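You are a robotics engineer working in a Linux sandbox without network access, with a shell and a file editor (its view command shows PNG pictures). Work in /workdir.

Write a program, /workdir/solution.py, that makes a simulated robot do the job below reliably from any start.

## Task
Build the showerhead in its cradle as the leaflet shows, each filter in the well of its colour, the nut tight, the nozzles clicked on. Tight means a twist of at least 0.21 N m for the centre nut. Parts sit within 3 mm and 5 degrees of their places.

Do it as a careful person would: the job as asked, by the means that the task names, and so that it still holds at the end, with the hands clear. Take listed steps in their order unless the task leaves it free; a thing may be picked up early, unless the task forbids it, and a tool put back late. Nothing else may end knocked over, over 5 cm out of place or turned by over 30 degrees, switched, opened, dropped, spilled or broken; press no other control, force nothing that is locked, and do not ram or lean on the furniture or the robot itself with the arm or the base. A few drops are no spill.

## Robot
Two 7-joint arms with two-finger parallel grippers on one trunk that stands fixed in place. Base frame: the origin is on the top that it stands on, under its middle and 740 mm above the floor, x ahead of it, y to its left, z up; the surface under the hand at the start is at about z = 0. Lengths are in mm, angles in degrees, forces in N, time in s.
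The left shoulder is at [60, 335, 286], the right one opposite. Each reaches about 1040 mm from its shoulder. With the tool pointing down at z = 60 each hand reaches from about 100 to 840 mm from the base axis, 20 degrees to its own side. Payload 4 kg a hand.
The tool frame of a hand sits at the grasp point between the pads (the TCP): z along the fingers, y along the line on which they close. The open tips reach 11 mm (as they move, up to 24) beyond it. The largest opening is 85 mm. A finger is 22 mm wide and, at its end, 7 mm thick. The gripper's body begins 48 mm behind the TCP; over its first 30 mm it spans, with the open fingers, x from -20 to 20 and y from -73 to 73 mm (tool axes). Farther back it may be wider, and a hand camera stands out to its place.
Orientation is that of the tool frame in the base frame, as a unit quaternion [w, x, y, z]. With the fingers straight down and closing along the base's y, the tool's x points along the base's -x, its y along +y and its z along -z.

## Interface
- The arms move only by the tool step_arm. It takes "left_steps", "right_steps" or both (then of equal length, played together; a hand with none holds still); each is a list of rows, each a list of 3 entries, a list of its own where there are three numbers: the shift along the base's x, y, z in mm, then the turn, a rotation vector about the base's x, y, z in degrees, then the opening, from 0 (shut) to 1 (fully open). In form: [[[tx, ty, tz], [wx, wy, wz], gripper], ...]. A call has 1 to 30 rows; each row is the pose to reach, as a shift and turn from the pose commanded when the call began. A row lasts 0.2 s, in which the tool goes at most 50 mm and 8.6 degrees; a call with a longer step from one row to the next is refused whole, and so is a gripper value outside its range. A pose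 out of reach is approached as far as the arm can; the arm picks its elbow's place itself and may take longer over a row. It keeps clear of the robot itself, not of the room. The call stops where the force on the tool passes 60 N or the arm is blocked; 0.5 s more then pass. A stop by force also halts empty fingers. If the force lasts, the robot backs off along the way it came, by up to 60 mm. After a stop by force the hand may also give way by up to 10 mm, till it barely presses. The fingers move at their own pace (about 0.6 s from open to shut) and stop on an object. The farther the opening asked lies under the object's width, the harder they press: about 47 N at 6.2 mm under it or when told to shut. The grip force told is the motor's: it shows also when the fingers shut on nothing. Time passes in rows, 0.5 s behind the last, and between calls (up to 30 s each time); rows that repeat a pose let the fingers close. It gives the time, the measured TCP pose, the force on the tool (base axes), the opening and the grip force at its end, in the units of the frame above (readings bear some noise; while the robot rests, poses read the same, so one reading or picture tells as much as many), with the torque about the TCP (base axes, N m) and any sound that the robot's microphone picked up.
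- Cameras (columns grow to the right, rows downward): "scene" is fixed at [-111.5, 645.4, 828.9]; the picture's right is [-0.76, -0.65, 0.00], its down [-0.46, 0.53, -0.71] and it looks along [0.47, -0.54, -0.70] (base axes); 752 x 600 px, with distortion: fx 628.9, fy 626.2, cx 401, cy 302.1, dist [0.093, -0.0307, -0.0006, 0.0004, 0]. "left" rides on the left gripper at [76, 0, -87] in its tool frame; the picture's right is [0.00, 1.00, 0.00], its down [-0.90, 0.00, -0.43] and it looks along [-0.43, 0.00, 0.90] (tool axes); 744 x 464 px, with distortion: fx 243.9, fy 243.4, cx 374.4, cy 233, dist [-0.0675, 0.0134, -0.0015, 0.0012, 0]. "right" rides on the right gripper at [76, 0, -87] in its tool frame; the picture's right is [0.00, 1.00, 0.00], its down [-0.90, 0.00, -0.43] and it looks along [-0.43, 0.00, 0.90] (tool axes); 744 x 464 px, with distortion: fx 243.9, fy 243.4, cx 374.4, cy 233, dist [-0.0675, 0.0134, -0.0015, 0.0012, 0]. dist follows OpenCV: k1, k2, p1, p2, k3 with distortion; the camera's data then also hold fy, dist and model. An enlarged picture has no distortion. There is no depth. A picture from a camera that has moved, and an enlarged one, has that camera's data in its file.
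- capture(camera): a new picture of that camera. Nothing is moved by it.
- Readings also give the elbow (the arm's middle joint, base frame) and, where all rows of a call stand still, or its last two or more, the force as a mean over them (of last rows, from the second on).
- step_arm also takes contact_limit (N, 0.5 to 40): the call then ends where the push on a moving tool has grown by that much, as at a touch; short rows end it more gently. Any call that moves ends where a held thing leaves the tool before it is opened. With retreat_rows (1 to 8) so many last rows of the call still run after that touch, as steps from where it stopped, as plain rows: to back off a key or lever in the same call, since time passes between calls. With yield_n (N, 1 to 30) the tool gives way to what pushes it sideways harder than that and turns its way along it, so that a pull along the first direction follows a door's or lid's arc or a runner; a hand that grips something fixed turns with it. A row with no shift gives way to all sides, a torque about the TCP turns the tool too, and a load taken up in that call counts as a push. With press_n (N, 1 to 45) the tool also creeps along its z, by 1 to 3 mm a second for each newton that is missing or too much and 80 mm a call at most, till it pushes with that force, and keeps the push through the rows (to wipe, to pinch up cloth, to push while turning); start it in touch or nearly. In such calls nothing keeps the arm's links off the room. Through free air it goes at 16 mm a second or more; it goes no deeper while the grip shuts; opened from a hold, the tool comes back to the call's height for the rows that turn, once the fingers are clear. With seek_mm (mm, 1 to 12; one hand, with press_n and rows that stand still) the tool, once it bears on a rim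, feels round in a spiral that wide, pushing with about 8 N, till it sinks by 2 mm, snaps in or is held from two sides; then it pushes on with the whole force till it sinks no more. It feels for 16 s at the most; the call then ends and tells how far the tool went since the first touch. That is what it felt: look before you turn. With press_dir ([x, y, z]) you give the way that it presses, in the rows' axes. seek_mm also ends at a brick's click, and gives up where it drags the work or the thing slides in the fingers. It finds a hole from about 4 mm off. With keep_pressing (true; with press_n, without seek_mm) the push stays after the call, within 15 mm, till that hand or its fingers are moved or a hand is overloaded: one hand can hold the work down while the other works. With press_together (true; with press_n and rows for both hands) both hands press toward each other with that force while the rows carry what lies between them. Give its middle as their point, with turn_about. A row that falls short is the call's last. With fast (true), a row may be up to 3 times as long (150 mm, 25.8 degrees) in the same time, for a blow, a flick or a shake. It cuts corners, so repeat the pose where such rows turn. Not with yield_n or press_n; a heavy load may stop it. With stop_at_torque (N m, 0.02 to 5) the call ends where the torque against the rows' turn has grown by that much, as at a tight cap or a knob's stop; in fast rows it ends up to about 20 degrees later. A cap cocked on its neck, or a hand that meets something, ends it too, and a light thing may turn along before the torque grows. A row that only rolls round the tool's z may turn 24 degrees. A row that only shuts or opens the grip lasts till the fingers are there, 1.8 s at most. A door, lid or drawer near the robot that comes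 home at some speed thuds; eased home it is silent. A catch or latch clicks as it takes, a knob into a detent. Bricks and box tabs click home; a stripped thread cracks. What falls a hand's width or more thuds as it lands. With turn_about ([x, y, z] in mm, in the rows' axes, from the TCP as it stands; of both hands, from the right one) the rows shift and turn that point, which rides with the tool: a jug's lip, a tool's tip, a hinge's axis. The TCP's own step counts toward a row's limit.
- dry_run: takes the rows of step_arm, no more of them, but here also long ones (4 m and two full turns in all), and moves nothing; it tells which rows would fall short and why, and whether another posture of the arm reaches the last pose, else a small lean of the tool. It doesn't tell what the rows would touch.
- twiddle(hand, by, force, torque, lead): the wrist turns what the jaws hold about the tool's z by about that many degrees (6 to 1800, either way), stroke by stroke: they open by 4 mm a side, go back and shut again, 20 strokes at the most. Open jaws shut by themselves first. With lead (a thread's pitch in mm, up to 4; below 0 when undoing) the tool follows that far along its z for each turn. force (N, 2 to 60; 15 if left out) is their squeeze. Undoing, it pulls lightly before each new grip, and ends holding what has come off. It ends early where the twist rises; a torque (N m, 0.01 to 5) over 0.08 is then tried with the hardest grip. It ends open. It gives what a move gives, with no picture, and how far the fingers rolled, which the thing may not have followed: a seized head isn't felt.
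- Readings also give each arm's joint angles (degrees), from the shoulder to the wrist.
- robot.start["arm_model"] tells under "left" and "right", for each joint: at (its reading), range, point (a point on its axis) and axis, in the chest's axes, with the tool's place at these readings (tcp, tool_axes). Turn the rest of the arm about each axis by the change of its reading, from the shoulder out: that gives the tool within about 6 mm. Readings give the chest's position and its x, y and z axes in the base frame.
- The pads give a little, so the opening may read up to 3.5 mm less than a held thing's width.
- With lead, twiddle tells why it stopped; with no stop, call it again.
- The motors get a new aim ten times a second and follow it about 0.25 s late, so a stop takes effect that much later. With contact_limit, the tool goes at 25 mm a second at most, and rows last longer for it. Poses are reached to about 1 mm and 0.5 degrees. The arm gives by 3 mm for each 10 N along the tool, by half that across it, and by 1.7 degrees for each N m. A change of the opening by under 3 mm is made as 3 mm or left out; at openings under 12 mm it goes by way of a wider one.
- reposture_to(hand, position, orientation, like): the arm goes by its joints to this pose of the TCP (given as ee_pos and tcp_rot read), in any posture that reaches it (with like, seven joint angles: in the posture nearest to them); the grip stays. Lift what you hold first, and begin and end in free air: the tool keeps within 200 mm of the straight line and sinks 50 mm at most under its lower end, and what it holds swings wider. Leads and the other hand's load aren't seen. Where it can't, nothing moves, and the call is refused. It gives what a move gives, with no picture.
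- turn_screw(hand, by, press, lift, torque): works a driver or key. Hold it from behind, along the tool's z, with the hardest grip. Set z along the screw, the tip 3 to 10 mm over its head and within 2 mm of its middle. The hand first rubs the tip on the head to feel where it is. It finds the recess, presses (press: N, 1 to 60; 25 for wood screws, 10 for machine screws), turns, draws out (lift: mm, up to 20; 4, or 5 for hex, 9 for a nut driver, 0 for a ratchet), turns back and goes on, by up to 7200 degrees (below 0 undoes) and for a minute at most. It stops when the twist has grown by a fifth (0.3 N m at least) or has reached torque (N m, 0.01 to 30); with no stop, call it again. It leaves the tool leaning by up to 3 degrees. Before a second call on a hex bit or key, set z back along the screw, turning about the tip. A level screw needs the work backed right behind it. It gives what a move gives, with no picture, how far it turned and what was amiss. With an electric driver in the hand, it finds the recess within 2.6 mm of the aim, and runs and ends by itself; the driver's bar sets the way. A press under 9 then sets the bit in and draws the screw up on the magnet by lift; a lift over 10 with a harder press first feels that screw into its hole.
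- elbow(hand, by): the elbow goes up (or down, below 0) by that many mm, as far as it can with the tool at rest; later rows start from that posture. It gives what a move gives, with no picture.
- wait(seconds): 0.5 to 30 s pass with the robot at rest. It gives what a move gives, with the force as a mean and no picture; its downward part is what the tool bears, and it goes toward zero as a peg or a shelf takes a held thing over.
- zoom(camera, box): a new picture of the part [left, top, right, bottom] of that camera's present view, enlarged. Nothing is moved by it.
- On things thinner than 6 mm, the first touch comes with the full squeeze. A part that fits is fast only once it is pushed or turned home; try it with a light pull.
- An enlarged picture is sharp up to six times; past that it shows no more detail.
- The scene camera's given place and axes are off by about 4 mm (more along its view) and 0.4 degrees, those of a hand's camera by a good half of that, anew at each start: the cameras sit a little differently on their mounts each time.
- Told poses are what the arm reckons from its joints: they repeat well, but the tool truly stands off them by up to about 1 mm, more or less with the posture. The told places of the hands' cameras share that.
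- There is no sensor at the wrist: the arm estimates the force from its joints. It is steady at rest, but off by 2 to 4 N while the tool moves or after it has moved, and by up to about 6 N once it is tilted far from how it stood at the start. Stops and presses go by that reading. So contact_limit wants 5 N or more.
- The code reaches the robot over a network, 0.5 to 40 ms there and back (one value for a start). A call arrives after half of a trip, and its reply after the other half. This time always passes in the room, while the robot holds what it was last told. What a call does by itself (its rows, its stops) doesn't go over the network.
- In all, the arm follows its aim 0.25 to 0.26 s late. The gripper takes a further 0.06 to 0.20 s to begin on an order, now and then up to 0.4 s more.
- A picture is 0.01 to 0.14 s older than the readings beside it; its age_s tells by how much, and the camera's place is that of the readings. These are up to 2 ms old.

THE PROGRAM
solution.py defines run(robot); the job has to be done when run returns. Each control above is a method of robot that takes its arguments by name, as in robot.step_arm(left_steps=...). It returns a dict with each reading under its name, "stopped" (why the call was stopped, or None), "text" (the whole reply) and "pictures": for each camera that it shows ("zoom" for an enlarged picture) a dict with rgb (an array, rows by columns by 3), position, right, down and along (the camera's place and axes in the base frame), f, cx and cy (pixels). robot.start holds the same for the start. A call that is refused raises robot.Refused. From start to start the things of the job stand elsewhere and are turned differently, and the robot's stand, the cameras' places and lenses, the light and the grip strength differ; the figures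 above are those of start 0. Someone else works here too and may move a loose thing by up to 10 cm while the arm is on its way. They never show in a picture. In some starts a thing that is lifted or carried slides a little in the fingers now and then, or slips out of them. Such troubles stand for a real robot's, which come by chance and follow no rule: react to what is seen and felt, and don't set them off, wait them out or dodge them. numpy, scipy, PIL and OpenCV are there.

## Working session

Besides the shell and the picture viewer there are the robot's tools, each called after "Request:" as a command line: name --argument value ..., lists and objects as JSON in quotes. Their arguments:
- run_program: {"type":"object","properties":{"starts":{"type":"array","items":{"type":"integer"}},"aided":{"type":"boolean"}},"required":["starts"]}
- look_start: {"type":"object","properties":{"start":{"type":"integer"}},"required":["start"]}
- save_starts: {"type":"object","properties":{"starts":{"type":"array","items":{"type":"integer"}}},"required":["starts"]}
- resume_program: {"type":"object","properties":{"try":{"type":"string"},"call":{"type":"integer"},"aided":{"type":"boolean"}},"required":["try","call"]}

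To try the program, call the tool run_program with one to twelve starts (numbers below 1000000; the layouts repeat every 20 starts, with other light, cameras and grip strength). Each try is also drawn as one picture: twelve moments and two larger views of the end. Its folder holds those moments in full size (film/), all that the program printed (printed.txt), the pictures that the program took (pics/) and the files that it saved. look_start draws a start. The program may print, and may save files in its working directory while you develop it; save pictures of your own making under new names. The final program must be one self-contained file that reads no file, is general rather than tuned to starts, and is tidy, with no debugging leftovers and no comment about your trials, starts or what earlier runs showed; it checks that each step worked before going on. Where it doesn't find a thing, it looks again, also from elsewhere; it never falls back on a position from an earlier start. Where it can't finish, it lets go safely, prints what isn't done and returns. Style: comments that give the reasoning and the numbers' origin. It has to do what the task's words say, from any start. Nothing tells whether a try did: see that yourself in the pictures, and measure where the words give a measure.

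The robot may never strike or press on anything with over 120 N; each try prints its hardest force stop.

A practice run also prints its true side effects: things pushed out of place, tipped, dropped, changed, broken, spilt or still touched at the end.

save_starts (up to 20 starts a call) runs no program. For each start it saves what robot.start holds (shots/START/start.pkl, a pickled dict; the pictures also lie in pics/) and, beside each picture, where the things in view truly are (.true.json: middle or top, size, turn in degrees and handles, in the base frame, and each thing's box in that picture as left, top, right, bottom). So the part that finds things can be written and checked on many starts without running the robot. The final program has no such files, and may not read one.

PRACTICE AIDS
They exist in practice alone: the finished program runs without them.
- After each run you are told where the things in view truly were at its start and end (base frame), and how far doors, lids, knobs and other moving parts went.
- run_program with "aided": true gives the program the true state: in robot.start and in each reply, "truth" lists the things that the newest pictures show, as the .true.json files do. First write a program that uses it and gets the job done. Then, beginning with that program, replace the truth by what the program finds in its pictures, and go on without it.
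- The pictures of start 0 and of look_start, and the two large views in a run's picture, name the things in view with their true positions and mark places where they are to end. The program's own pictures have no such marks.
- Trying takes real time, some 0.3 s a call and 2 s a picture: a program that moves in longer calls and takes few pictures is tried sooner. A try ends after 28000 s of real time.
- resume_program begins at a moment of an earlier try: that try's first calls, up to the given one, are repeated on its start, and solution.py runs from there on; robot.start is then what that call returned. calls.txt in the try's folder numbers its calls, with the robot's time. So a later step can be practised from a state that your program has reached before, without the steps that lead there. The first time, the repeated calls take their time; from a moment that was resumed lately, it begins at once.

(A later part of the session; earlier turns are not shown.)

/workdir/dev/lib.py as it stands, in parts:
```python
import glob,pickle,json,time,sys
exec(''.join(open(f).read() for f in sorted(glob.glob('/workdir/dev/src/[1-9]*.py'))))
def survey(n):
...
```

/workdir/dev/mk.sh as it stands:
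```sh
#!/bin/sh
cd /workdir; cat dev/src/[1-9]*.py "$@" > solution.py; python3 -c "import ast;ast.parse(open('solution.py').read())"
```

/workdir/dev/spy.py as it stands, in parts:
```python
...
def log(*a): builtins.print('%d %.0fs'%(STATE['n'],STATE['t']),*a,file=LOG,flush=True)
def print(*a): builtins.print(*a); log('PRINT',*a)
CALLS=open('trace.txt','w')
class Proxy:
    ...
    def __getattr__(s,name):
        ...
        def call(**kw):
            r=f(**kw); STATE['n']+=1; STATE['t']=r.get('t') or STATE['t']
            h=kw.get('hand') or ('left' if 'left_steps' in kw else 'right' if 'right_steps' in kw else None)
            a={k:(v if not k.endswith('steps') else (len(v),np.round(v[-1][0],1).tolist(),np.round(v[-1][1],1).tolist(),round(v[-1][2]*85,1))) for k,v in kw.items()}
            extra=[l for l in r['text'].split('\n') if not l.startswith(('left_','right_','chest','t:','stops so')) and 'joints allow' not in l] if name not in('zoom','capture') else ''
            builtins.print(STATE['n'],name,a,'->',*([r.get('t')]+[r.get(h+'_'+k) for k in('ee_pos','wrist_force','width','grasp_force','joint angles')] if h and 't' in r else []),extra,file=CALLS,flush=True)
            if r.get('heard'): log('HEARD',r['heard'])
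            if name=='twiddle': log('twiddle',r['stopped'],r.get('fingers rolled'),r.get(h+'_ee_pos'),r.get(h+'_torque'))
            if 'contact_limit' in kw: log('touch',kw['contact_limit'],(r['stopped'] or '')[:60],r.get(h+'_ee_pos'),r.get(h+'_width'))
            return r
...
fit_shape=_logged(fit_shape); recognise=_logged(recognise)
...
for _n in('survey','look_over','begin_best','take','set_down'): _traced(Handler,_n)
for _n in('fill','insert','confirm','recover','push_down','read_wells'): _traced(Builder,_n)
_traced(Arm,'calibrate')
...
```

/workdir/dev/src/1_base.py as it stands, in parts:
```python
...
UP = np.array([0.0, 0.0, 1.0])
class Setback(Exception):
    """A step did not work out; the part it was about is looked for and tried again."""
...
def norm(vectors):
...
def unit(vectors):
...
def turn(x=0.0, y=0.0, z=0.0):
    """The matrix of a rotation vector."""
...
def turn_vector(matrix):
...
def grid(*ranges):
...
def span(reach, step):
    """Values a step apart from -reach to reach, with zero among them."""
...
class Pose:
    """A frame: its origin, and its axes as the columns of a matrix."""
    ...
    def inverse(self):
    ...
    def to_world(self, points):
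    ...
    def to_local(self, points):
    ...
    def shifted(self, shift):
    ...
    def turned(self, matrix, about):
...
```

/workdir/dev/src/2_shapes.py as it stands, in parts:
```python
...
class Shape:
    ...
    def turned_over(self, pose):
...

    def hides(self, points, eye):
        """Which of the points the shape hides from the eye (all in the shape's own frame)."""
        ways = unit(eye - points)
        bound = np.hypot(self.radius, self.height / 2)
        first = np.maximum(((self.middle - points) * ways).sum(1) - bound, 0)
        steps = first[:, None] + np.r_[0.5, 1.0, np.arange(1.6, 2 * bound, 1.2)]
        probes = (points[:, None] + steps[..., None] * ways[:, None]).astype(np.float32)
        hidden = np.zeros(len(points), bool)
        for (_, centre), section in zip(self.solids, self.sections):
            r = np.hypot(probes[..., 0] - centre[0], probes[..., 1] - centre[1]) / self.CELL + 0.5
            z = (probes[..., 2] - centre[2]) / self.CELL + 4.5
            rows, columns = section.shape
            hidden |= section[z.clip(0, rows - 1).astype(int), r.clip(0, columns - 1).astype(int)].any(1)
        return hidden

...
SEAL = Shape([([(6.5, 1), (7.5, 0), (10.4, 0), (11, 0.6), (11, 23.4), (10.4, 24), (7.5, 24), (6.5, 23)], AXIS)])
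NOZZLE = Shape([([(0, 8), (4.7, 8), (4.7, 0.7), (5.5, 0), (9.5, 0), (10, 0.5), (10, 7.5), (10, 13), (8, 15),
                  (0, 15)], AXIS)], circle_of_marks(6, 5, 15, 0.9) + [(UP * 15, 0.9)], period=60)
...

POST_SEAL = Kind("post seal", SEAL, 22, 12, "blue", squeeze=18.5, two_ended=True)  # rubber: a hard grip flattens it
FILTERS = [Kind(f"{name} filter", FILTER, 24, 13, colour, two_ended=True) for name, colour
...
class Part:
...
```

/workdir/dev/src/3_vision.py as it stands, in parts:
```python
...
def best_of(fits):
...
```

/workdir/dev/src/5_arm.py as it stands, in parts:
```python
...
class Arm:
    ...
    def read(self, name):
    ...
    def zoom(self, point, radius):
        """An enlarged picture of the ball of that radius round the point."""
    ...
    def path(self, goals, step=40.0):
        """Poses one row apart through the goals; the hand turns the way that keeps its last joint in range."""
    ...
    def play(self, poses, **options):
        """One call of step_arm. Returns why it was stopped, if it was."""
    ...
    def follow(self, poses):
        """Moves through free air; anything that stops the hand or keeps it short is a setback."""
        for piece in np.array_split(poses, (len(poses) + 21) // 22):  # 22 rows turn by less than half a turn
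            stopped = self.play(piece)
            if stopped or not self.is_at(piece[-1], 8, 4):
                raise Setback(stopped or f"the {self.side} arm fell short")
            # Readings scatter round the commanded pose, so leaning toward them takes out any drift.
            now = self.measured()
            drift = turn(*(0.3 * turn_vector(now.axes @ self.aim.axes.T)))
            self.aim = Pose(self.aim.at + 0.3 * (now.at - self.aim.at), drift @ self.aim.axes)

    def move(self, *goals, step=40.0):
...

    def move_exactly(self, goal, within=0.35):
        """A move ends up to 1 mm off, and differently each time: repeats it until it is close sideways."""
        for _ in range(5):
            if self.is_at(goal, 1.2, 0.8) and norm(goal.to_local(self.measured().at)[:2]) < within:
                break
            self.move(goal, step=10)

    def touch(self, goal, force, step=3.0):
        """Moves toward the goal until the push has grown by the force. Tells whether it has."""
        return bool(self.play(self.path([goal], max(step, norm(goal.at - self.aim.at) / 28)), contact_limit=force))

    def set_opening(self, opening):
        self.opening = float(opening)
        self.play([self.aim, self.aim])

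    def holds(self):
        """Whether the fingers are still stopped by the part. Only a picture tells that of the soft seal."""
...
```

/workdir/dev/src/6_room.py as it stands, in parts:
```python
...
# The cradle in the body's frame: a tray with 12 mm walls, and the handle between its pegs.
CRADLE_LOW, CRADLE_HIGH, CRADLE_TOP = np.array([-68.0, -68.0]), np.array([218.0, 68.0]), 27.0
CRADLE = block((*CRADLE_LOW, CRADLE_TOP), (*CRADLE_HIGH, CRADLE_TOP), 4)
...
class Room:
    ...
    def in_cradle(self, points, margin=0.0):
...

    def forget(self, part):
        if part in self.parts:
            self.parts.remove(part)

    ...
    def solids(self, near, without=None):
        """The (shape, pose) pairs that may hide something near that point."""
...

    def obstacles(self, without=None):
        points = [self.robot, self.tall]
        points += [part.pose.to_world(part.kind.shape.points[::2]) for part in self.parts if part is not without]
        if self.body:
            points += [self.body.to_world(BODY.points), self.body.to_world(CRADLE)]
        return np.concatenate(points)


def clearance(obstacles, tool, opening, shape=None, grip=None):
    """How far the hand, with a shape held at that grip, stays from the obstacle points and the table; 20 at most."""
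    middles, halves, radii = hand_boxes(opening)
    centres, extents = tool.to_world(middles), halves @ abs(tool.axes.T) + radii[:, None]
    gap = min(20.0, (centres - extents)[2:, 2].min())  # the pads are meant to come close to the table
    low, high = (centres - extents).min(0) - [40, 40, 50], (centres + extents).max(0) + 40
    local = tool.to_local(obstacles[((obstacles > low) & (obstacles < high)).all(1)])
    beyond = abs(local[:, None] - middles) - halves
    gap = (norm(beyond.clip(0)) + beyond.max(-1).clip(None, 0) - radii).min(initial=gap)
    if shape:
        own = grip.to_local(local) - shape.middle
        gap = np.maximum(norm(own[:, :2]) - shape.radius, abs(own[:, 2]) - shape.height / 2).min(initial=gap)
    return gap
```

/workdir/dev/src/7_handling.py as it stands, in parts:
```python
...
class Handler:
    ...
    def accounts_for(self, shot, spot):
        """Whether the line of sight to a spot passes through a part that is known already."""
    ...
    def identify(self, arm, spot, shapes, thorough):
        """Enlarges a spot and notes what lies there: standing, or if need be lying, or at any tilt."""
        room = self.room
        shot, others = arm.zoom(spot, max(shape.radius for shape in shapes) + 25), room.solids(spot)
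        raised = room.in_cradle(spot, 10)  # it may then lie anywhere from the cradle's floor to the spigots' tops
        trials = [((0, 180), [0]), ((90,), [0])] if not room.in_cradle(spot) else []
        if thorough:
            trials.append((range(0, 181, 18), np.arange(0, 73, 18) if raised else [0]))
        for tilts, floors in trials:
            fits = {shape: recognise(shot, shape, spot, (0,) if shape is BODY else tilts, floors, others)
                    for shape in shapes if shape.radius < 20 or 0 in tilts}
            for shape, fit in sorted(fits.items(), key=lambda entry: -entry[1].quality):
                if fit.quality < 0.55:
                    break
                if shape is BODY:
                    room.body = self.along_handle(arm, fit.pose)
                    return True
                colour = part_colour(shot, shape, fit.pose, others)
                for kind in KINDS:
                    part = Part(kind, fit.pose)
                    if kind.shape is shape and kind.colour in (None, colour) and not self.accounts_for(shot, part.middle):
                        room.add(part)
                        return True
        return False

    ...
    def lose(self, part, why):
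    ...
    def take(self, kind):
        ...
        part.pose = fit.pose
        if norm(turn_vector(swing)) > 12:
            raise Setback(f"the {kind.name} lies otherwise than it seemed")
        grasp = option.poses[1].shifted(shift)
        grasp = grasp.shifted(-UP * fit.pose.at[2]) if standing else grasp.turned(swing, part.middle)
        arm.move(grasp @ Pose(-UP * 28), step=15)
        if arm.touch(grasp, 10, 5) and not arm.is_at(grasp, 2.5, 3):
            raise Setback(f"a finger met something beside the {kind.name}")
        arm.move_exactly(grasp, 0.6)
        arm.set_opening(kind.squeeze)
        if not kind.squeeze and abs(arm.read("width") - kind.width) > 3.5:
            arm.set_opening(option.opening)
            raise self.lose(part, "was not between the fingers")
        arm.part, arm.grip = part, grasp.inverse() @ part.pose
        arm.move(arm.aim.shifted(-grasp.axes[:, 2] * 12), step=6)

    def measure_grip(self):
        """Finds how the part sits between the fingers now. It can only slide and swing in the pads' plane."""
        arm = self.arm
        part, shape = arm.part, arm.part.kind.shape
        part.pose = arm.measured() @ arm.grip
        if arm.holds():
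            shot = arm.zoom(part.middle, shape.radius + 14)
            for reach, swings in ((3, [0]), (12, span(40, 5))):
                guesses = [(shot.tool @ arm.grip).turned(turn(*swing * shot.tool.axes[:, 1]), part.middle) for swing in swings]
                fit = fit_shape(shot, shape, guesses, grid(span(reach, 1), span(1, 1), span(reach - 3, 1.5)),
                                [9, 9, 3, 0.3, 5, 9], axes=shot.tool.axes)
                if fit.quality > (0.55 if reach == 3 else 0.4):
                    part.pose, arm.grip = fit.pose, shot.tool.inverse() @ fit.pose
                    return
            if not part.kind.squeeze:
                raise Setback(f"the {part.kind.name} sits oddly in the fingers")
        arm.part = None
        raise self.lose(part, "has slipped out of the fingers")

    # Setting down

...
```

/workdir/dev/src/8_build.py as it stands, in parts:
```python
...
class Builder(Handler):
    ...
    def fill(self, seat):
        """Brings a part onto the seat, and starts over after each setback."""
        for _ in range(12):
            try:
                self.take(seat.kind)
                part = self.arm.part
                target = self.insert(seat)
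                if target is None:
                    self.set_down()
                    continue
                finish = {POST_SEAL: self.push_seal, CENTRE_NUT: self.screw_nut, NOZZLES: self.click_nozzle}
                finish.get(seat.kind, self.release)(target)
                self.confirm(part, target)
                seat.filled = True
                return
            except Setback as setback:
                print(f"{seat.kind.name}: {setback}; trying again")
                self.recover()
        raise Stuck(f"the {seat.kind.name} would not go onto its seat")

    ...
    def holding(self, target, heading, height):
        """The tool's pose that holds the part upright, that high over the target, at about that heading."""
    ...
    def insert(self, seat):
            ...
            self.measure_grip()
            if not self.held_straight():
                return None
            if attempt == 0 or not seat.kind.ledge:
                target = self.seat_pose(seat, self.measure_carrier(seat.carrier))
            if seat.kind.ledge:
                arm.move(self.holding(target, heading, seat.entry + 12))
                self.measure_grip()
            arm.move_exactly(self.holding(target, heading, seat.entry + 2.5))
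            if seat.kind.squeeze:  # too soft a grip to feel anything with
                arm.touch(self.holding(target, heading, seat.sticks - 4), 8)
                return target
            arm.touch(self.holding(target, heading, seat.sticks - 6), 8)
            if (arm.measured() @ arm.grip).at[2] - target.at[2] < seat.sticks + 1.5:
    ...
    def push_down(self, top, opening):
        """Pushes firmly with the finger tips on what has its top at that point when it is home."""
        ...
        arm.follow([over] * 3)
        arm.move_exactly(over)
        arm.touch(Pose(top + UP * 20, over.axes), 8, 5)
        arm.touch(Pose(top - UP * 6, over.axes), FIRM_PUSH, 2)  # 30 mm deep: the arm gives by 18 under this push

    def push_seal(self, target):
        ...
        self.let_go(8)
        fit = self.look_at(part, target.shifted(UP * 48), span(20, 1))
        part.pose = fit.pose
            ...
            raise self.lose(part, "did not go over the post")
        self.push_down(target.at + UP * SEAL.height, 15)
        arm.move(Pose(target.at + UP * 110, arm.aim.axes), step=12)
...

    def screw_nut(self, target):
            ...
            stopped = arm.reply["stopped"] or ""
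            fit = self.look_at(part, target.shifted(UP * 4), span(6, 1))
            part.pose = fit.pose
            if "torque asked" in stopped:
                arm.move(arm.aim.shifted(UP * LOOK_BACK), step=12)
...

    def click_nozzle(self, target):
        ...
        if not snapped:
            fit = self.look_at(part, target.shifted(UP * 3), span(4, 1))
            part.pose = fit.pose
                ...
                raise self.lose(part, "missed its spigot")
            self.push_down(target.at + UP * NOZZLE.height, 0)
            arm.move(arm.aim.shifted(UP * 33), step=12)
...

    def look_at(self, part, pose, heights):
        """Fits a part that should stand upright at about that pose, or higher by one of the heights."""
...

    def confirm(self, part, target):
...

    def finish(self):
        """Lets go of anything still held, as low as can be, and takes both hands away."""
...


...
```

```bash
cd /workdir && cat > dev/ed.py <<'EOF'
def sub(f,*pairs):
    import glob
    p=glob.glob(f'/workdir/dev/src/{f}_*.py')[0] if isinstance(f,int) else '/workdir/dev/'+f; s=open(p).read()
    for a,b in zip(pairs[::2],pairs[1::2]):
        if isinstance(a,tuple):
            i=s.index(a[0]); j=s.index(a[1],i) if a[1] else len(s); s=s[:i]+b+s[j:]
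        else:
            assert a in s,(f,a); s=s.replace(a,b)
    open(p,'w').write(s)
EOF
python3 - <<'EOF'
exec(open('/workdir/dev/ed.py').read())
sub(5,("    def move_exactly","    def set_opening"),'''    def touch(self, goal, force, step=3.0):
        """Moves toward the goal until the push has grown by the force. Tells whether it has."""
        start, way = self.aim.at, unit(goal.at - self.aim.at)
        stopped = self.play(self.path([goal], max(step, norm(goal.at - start) / 28)), contact_limit=force)
        if stopped and "row's line" in self.reply["text"]:  # the command stays on the line, as far as the hand got
            self.aim = Pose(start + way * ((self.aim.at - start) @ way), goal.axes)
        return bool(stopped)

''',"0.3 * turn_vector(now","0.25 * turn_vector(now","+ 0.3 * (now.at","+ 0.25 * (now.at")
sub(2,"squeeze=18.5","squeeze=20.2")
sub(7,"        arm.move_exactly(grasp, 0.6)\n","",
('''        if arm.holds():
            shot = arm.zoom(part.middle, shape.radius + 14)''','''        arm.part = None
        raise self.lose(part, "has slipped out'''),'''        if arm.holds():
            shot, fits = arm.zoom(part.middle, shape.radius + 14), []
            for reach, swings in ((3, [0]), (12, span(40, 5))):
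                guesses = [(shot.tool @ arm.grip).turned(turn(*swing * shot.tool.axes[:, 1]), part.middle) for swing in swings]
                fits.append(fit_shape(shot, shape, guesses, grid(span(reach, 1), [0], span(reach - 3, 1.5)),
                                      [9, 0.3, 3, 0.3, 5, 9], axes=shot.tool.axes))
                if fits[0].quality > 0.55:
                    break
            if best_of(fits).quality > 0.4:
                part.pose = best_of(fits).pose
                arm.grip = shot.tool.inverse() @ part.pose
                return
            if not part.kind.squeeze or arm.read("grasp_force") > 0.6:
                raise Setback(f"the {part.kind.name} sits oddly in the fingers")
''',
'''                    part = Part(kind, fit.pose)
                    if kind.shape is shape and kind.colour in (None, colour) and not self.accounts_for(shot, part.middle):
''','''                    part = Part(kind, shape.turned_over(fit.pose) if kind.two_ended and fit.pose.tilt > 90 else fit.pose)
                    if kind.shape is shape and kind.colour in (None, colour) and room.has_space_for(part):
''')
sub(6,'''    def forget(self''','''    def has_space_for(self, part):
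        """A fit that cuts into the table, the cradle's floor or another thing is a false one."""
        shape = part.kind.shape
        floor = CRADLE_FLOOR if self.in_cradle(part.middle, -12) else 0
        return (part.pose.to_world(shape.points)[:, 2].min() > floor - 4
                and shape.distances(part.pose.to_local(self.obstacles(tall=False))).min() > -4)

    def forget(self''','''    def obstacles(self, without=None):
        points = [self.robot, self.tall]
''','''    def obstacles(self, without=None, tall=True):
        points = [self.robot, self.tall] if tall else [self.robot]
''',"CRADLE_LOW, CRADLE_HIGH, CRADLE_TOP = np.array([-68.0, -68.0]), np.array([218.0, 68.0]), 27.0","CRADLE_LOW, CRADLE_HIGH, CRADLE_FLOOR, CRADLE_TOP = np.array([-68.0, -68.0]), np.array([218.0, 68.0]), 12.0, 27.0",
('''        own = grip.to_local''','''    return gap'''),'''        gap = shape.distances(grip.to_local(local)).min(initial=gap)
''')
sub(2,'''    def hides(self, points, eye):''','''    def distances(self, points):
        """How far points in its own frame lie outside the shape; below zero inside."""
        flat = np.stack([norm(points[:, :2]), points[:, 2]], 1)
        away = np.maximum(flat[:, 0] - self.radius, abs(flat[:, 1] - self.height / 2) - self.height / 2)
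        profile = np.float32(self.solids[0][0])
        outline = np.concatenate([profile, profile[::-1] * np.float32([-1, 1])]) if profile[0, 0] == 0 else profile
        away[away < 0] = [-cv2.pointPolygonTest(outline, tuple(point), True) for point in flat[away < 0]]
        return away

    def hides(self, points, eye):''')
sub(8,"arm.move_exactly(self.holding(target, heading, seat.entry + 2.5))","arm.move(self.holding(target, heading, seat.entry + 3), step=10)",
"        arm.move_exactly(over)\n","",
('''        fit = self.look_at(part, target.shifted(UP * 48)''','''        self.push_down(target.at + UP * SEAL'''),'''        self.check(part, target.shifted(UP * 30), 32, 1.3, "did not go over the post")
''',
('''            fit = self.look_at(part, target.shifted(UP * 3)''','''            self.push_down(target.at + UP * NOZZLE'''),'''            self.check(part, target.shifted(UP * 3), 4, 1.5, "missed its spigot")
''',
('''            fit = self.look_at(part, target.shifted(UP * 4)''','''            if "torque asked"'''),'''            self.check(part, target.shifted(UP * 4), 6, 1.5, "is not on its thread")
''',
"                self.confirm(part, target)\n                seat.filled = True","                self.check(part, target, 1.8, 2, \"does not sit on its seat\")\n                seat.filled = part.seated = True",
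("    def look_at(","    def finish("),'''    def check(self, part, pose, up_or_down, sideways, complaint):
        """Looks whether the part stands upright at that pose, within so many mm."""
        shape = part.kind.shape
        shot = self.arm.zoom(pose.to_world(shape.middle), shape.radius + 14 + 0.6 * up_or_down)
        guesses = [pose.shifted(UP * height) for height in span(up_or_down, 8)]
        fit = fit_shape(shot, shape, guesses, grid(span(2, 1), span(2, 1), span(4, 1)), [1, 1, 3, 2, 2, 9],
                        self.room.solids(pose.at, part))
        part.pose = fit.pose if fit.quality > 0.4 else pose
        if fit.quality <= 0.4:
            raise self.lose(part, complaint)
        off = fit.pose.at - pose.at
        if norm(off[:2]) > sideways or abs(off[2]) > up_or_down or fit.pose.tilt > 4.5:
            raise Setback(f"the {part.kind.name} {complaint}")

''')
sub('spy.py',"'confirm',","",'''            r=f(**kw); STATE''','''            if STATE['k']>MAXSET or STATE['t']>MAXT: builtins.print('DEV ABORT'); sys.exit(0)
            r=f(**kw); STATE''',"def print(*a): builtins.print(*a); log('PRINT',*a)","MAXSET=3; MAXT=1100; np.set_printoptions(suppress=True)\ndef print(*a): builtins.print(*a); log('PRINT',*a); STATE['k']+=1")
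EOF
dev/mk.sh dev/spy.py
```

```text
(no output)
```

Request:
run_program --starts '[24,87]'

```text
start 24: the program ran to its end; ended at 448 s after 202 calls; force stops 0; side effects: none; picture: runs/015_start24/film.png
truly, at the start (base frame, mm): post seal middle [247.0, -63.0, 12.0], turned -13.0 degrees; cotton filter middle [229.0, 243.0, 12.0], turned 110.0 degrees; carbon filter middle [305.0, 284.0, 12.0], turned 53.0 degrees; citrus filter middle [162.0, 149.0, 12.0], turned 20.0 degrees; mineral filter middle [139.0, 274.0, 12.0], turned 93.0 degrees; diffuser disc middle [221.0, 462.0, 8.0], turned -157.0 degrees; spray plate middle [441.0, -141.0, 18.0], turned -81.0 degrees; nozzle middle [81.0, 62.0, 8.0], turned 113.0 degrees; nozzle middle [103.0, -31.0, 8.0], turned -33.0 degrees; nozzle middle [136.0, -127.0, 8.0], turned -135.0 degrees; nozzle middle [386.0, -4.0, 8.0], turned -62.0 degrees; nozzle middle [231.0, -190.0, 8.0], turned 112.0 degrees; nozzle middle [62.0, -149.0, 8.0], turned -30.0 degrees; centre nut middle [364.0, 250.0, 8.0], turned 168.0 degrees; showerhead body middle [344.0, 100.0, 48.0], turned -90.0 degrees; shower leaflet middle [637.0, 353.0, 133.0], turned -82.0 degrees
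truly, at the end (base frame, mm): post seal middle [266.0, -35.0, 67.0], turned 6.0 degrees; cotton filter middle [229.0, 243.0, 12.0], turned 110.0 degrees; carbon filter middle [305.0, 284.0, 12.0], turned 53.0 degrees; citrus filter middle [162.0, 149.0, 12.0], turned 20.0 degrees; mineral filter middle [139.0, 274.0, 12.0], turned 93.0 degrees; diffuser disc middle [221.0, 462.0, 8.0], turned -157.0 degrees; spray plate middle [441.0, -141.0, 18.0], turned -81.0 degrees; nozzle middle [81.0, 62.0, 8.0], turned 113.0 degrees; nozzle middle [103.0, -31.0, 8.0], turned -33.0 degrees; nozzle middle [136.0, -127.0, 8.0], turned -135.0 degrees; nozzle middle [386.0, -4.0, 8.0], turned -62.0 degrees; nozzle middle [231.0, -190.0, 8.0], turned 112.0 degrees; nozzle middle [62.0, -149.0, 8.0], turned -30.0 degrees; centre nut middle [364.0, 250.0, 8.0], turned 168.0 degrees; hose clips box middle [710.0, -430.0, 35.0], turned -86.0 degrees; shower leaflet middle [637.0, 353.0, 133.0], turned -82.0 degrees
post seal: the post seal does not sit on its seat; trying again
post seal: stopped in row 5 (left hand): the held thing left the tool; the commanded pose is now the measured one; trying again
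post seal: the post seal is no longer where it was; trying again
Stopped, because the post seal is nowhere to be seen. Not fitted: post seal, cotton filter, carbon filter, citrus filter, mineral filter, diffuser disc, spray plate, centre nut, nozzle, nozzle, nozzle, nozzle, nozzle, nozzle.
DEV ABORT

start 87: the program ran to its end; ended at 271 s after 230 calls; force stops 0; side effects: spray face is still touched; picture: runs/015_start87/film.png
truly, at the start (base frame, mm): post seal middle [340.0, 368.0, 12.0], turned -75.0 degrees; cotton filter middle [399.0, 517.0, 12.0], turned -107.0 degrees; carbon filter middle [330.0, 265.0, 12.0], turned -124.0 degrees; citrus filter middle [423.0, 441.0, 12.0], turned 22.0 degrees; mineral filter middle [435.0, 346.0, 12.0], turned 124.0 degrees; diffuser disc middle [473.0, 238.0, 8.0], turned 149.0 degrees; spray plate middle [29.0, 174.0, 18.0], turned 160.0 degrees; nozzle middle [240.0, 307.0, 8.0], turned 34.0 degrees; nozzle middle [82.0, -63.0, 8.0], turned -128.0 degrees; nozzle middle [266.0, 279.0, 8.0], turned 125.0 degrees; nozzle middle [197.0, -113.0, 8.0], turned 40.0 degrees; nozzle middle [129.0, -202.0, 8.0], turned 167.0 degrees; nozzle middle [171.0, 193.0, 8.0], turned -127.0 degrees; centre nut middle [218.0, -47.0, 8.0], turned 83.0 degrees; showerhead body middle [350.0, 75.0, 48.0], turned -135.0 degrees
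truly, at the end (base frame, mm): post seal middle [280.0, 106.0, 40.0], turned -102.0 degrees; cotton filter middle [287.0, 75.0, 44.0], turned 154.0 degrees; carbon filter middle [311.0, 112.0, 33.0], turned -74.0 degrees; citrus filter middle [273.0, 137.0, 35.0], turned -77.0 degrees; mineral filter middle [249.0, 100.0, 46.0], turned 137.0 degrees; diffuser disc middle [283.0, 110.0, 59.0], turned 113.0 degrees; spray plate middle [245.0, 48.0, 118.0], turned 112.0 degrees; nozzle middle [240.0, 307.0, 8.0], turned 34.0 degrees; nozzle middle [82.0, -63.0, 8.0], turned -128.0 degrees; nozzle middle [266.0, 279.0, 8.0], turned 125.0 degrees; nozzle middle [197.0, -113.0, 8.0], turned 40.0 degrees; nozzle middle [129.0, -202.0, 8.0], turned 167.0 degrees; nozzle middle [171.0, 193.0, 8.0], turned -127.0 degrees; centre nut middle [218.0, -47.0, 8.0], turned 83.0 degrees; showerhead body middle [345.0, 67.0, 53.0], turned -123.0 degrees
spray plate: the spray plate does not sit on its seat; trying again
spray plate: the showerhead cannot be made out; trying again
spray plate: the showerhead cannot be made out; trying again
spray plate: the showerhead cannot be made out; trying again
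DEV ABORT
```

```bash
cd /workdir; wc -l dev/src/*.py dev/*.py; cat dev/src/1_base.py dev/src/2_shapes.py
```

```text
   112 dev/src/1_base.py
   141 dev/src/2_shapes.py
   227 dev/src/3_vision.py
    93 dev/src/4_finding.py
   168 dev/src/5_arm.py
   122 dev/src/6_room.py
   333 dev/src/7_handling.py
   257 dev/src/8_build.py
    42 dev/base.py
     9 dev/ed.py
    55 dev/geo1.py
    56 dev/geo2.py
    39 dev/geo3.py
    34 dev/geo4.py
    21 dev/geo5.py
    34 dev/lib.py
    11 dev/mont.py
    16 dev/proxy.py
     7 dev/see.py
    74 dev/spy.py
    72 dev/t1.py
    12 dev/t2.py
    35 dev/t3.py
    14 dev/t4.py
    12 dev/t5.py
    18 dev/tcommon.py
  2014 total
"""Builds the showerhead in its cradle in the leaflet's order: post seal, four filters, diffuser
disc, spray plate, centre nut, six nozzles.

Every part is a turned shape of known size, so one enlarged picture from a hand camera gives its
whole pose: the shape's edges are fitted to the picture's. The same fit finds a part on the table,
measures it between the fingers just before it goes in, and checks it on its seat afterwards.

Lengths are in mm, angles in degrees, forces in N; poses are in the base frame unless said otherwise.
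"""
import contextlib
import itertools
from dataclasses import dataclass

import cv2
import numpy as np
from scipy.spatial import cKDTree
from scipy.spatial.transform import Rotation

UP = np.array([0.0, 0.0, 1.0])


class Setback(Exception):
    """A step did not work out; the part it was about is looked for and tried again."""


class Stuck(Exception):
    """The job cannot be finished."""


# ---------------------------------------------------------------------------------- geometry

def norm(vectors):
    return np.linalg.norm(vectors, axis=-1)


def unit(vectors):
    return vectors / np.maximum(norm(vectors), 1e-9)[..., None]


def turn(x=0.0, y=0.0, z=0.0):
    """The matrix of a rotation vector."""
    return cv2.Rodrigues(np.radians([float(x), float(y), float(z)]))[0]


def turn_vector(matrix):
    return Rotation.from_matrix(matrix).as_rotvec(degrees=True)


def shortest_turn(first, second):
    """The turn that takes one unit vector to another."""
    axis = np.cross(first, second)
    if norm(axis) < 1e-6:
        axis = 1e-6 * unit(np.cross(first, [0.6, 0.8, 0.0]))
    return turn(*unit(axis) * np.degrees(np.arctan2(norm(axis), np.dot(first, second))))


def wrap(angle, period=360.0):
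    return (angle + period / 2) % period - period / 2


def bearing(vector):
    return float(np.degrees(np.arctan2(vector[1], vector[0])))


def polar(radius, angle, z=0.0):
    return np.array([radius * np.cos(np.radians(angle)), radius * np.sin(np.radians(angle)), z])


def grid(*ranges):
    return np.stack(np.meshgrid(*ranges, indexing="ij"), -1).reshape(-1, len(ranges)).astype(float)


def span(reach, step):
    """Values a step apart from -reach to reach, with zero among them."""
    count = int(round(reach / step))
    return np.arange(-count, count + 1) * float(step)


class Pose:
    """A frame: its origin, and its axes as the columns of a matrix."""

    def __init__(self, at=(0, 0, 0), axes=None):
        self.at = np.array(at, float)
        self.axes = np.eye(3) if axes is None else np.array(axes, float)

    def __matmul__(self, other):
        return Pose(self.to_world(other.at), self.axes @ other.axes)

    def inverse(self):
        return Pose(-self.at @ self.axes, self.axes.T)

    def to_world(self, points):
        return np.asarray(points, float) @ self.axes.T + self.at

    def to_local(self, points):
        return (np.asarray(points, float) - self.at) @ self.axes

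    def shifted(self, shift):
        return Pose(self.at + shift, self.axes)

    def turned(self, matrix, about):
        return Pose(about + matrix @ (self.at - about), matrix @ self.axes)

    @property
    def yaw(self):
        return bearing(self.axes[:, 0])

    @property
    def tilt(self):
        return float(np.degrees(np.arccos(np.clip(self.axes[2, 2], -1, 1))))


# ------------------------------------------------------------------------------------ shapes

class Shape:
    """Turned solids with round dark marks on them. The origin is in the middle of the underside.

    solids: (profile, centre) pairs; a profile is a closed outline of (radius, height) corners.
    marks: (centre, radius) pairs. period: the turn about z after which the shape looks the same.
    """
    CELL = 0.1  # grain of the cross-sections that lines of sight are tested against

    def __init__(self, solids, marks=(), period=None):
        self.solids = [(np.array(profile, float), np.array(centre, float)) for profile, centre in solids]
        self.marks = np.array([centre for centre, _ in marks]).reshape(-1, 3)
        self.period = period
        self.radius, self.height = self.solids[0][0].max(0)
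        self.middle = UP * self.height / 2
        rings = [(centre + UP * z, r, False) for profile, centre in self.solids for r, z in profile if r > 0]
        rings += [(centre, radius, True) for centre, radius in marks]
        points, tangents, on_mark = [], [], []
        for centre, radius, is_mark in rings:
            angles = np.linspace(0, 2 * np.pi, int(np.clip(5 * radius, 8, 150)), endpoint=False)
            outward = np.stack([np.cos(angles), np.sin(angles), 0 * angles], 1)
            points.append(centre + radius * outward)
            tangents.append(np.cross(UP, outward))
            on_mark.append(np.full(len(angles), is_mark))
        self.points, self.tangents, self.on_mark = map(np.concatenate, (points, tangents, on_mark))
        self.sections = [self._section(profile) for profile, _ in self.solids]

    def _section(self, profile):
        """The filled profile, pared by 0.2 mm so that no edge is hidden by its own faces."""
        corners = np.round(profile / self.CELL).astype(np.int32) + [0, 4]
        filled = np.zeros(corners.max(0)[::-1] + 5, np.uint8)
        cv2.fillPoly(filled, [corners], 1)
        return cv2.erode(filled, np.ones((5, 5), np.uint8)).astype(bool)

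    def turned_over(self, pose):
        return pose @ Pose(UP * self.height, turn(x=180))

    def distances(self, points):
        """How far points in its own frame lie outside the shape; below zero inside."""
        flat = np.stack([norm(points[:, :2]), points[:, 2]], 1)
        away = np.maximum(flat[:, 0] - self.radius, abs(flat[:, 1] - self.height / 2) - self.height / 2)
        profile = np.float32(self.solids[0][0])
        outline = np.concatenate([profile, profile[::-1] * np.float32([-1, 1])]) if profile[0, 0] == 0 else profile
        away[away < 0] = [-cv2.pointPolygonTest(outline, tuple(point), True) for point in flat[away < 0]]
        return away

    def hides(self, points, eye):
        """Which of the points the shape hides from the eye (all in the shape's own frame)."""
        ways = unit(eye - points)
        bound = np.hypot(self.radius, self.height / 2)
        first = np.maximum(((self.middle - points) * ways).sum(1) - bound, 0)
        steps = first[:, None] + np.r_[0.5, 1.0, np.arange(1.6, 2 * bound, 1.2)]
        probes = (points[:, None] + steps[..., None] * ways[:, None]).astype(np.float32)
        hidden = np.zeros(len(points), bool)
        for (_, centre), section in zip(self.solids, self.sections):
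            r = np.hypot(probes[..., 0] - centre[0], probes[..., 1] - centre[1]) / self.CELL + 0.5
            z = (probes[..., 2] - centre[2]) / self.CELL + 4.5
            rows, columns = section.shape
            hidden |= section[z.clip(0, rows - 1).astype(int), r.clip(0, columns - 1).astype(int)].any(1)
        return hidden

    def edges(self, eye, with_marks):
        """Points and tangents of the edges seen from the eye, with the outlines of the outer wall."""
        keep = ~self.on_mark | with_marks
        points, tangents = [self.points[keep]], [self.tangents[keep]]
        profile, away = self.solids[0][0], norm(eye[:2])
        wall = profile[profile[:, 0] == self.radius, 1]
        if away > 1.5 * self.radius:
            heights = np.arange(wall.min() + 1, wall.max(), 1.5)[:, None] * UP
            for side in (-1, 1):
                angle = bearing(eye) + side * np.degrees(np.arccos(self.radius / away))
                points.append(polar(self.radius, angle) + heights)
                tangents.append(np.tile(UP, (len(heights), 1)))
        points, tangents = np.concatenate(points), np.concatenate(tangents)
        seen = ~self.hides(points, eye)
        return points[seen], tangents[seen]


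def circle_of_marks(count, radius, z, size):
    return [(polar(radius, 360 * i / count, z), size) for i in range(count)]


# The kit's dimensions, measured in close pictures of each part.
AXIS = (0, 0, 0)
FILTER = Shape([([(0, 0), (9, 0), (10.8, 0), (12, 1.2), (12, 22.8), (10.8, 24), (9, 24), (0, 24)], AXIS)],
               circle_of_marks(8, 5.5, 24, 1.0) + circle_of_marks(8, 5.5, 0, 1.0), period=45)
SEAL = Shape([([(6.5, 1), (7.5, 0), (10.4, 0), (11, 0.6), (11, 23.4), (10.4, 24), (7.5, 24), (6.5, 23)], AXIS)])
NOZZLE = Shape([([(0, 8), (4.7, 8), (4.7, 0.7), (5.5, 0), (9.5, 0), (10, 0.5), (10, 7.5), (10, 13), (8, 15),
                  (0, 15)], AXIS)], circle_of_marks(6, 5, 15, 0.9) + [(UP * 15, 0.9)], period=60)
NUT = Shape([([(0, 13), (4.2, 13), (4.2, 1), (5.2, 0), (13.5, 0), (14, 0.5), (14, 13.5), (11.5, 16), (0, 16)], AXIS)])
DIFFUSER = Shape([([(6.5, 0), (47, 0), (47, 3), (12, 3), (12, 15), (11, 16), (7.5, 16), (6.5, 15)], AXIS)])
SPIGOT_CIRCLE, PLATE_FACE = 36.0, 24.0
SPIGOTS = [polar(SPIGOT_CIRCLE, 60 * i, PLATE_FACE) for i in range(6)]
PLATE = Shape([([(6.5, 20), (52, 20), (52, 0), (55, 0), (55, 22), (53, 24), (13, 24), (13, 34), (12, 35), (7.5, 35),
                 (6.5, 34)], AXIS)] + [([(0, 0), (4.5, -1), (4.5, 6), (3.5, 7), (0, 7)], at) for at in SPIGOTS],
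              circle_of_marks(6, SPIGOT_CIRCLE, 31, 2.3) + circle_of_marks(36, 50, 24, 0.8)
              + circle_of_marks(12, 20, 24, 0.8), period=60)
# The body's frame has x along the handle; its heights count from the table that the cradle stands on.
WELL_CIRCLE, BOWL_FLOOR, BOWL_RIM, POST_TOP = 32.0, 18.0, 38.0, 83.0
WELLS = [polar(WELL_CIRCLE, 45 + 90 * i, BOWL_FLOOR) for i in range(4)]
BODY = Shape([([(0, 12), (50, 12), (55, 24), (55, 38), (51.2, 38), (50, 36.8), (50, 18), (6, 18), (6, 71), (5, 72),
                (4, 72), (4, 82), (3, 83), (0, 83)], AXIS)]
             + [([(12.6, -1), (15.5, -1), (15.5, 8.6), (13.7, 8.6), (12.6, 7.7)], at) for at in WELLS], period=90)


@dataclass(eq=False)
class Kind:
    """A kind of part, and how it is held."""
    name: str
    shape: Shape
    width: float  # where the fingers take it
    tips: float  # how far over its underside the finger tips end, so that they stay clear of its seat
    colour: str = None  # where that tells it from others
    ledge: float = 0.0  # the height of the disc round a hub
    squeeze: float = 0.0  # the opening asked for
    count: int = 1
    two_ended: bool = False  # it is the same either way up


POST_SEAL = Kind("post seal", SEAL, 22, 12, "blue", squeeze=20.2, two_ended=True)  # rubber: a hard grip flattens it
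FILTERS = [Kind(f"{name} filter", FILTER, 24, 13, colour, two_ended=True) for name, colour
           in (("cotton", "white"), ("carbon", "black"), ("citrus", "orange"), ("mineral", "green"))]
DIFFUSER_DISC = Kind("diffuser disc", DIFFUSER, 24, 5.5, ledge=3)
SPRAY_PLATE = Kind("spray plate", PLATE, 26, 26, ledge=PLATE_FACE)
CENTRE_NUT = Kind("centre nut", NUT, 28, 3)
NOZZLES = Kind("nozzle", NOZZLE, 20, 3, "teal", count=6)
KINDS = [POST_SEAL, *FILTERS, DIFFUSER_DISC, SPRAY_PLATE, CENTRE_NUT, NOZZLES]


@dataclass(eq=False)
class Part:
    kind: Kind
    pose: Pose
    seated: bool = False
    setbacks: int = 0

    @property
    def middle(self):
        return self.pose.to_world(self.kind.shape.middle)
```

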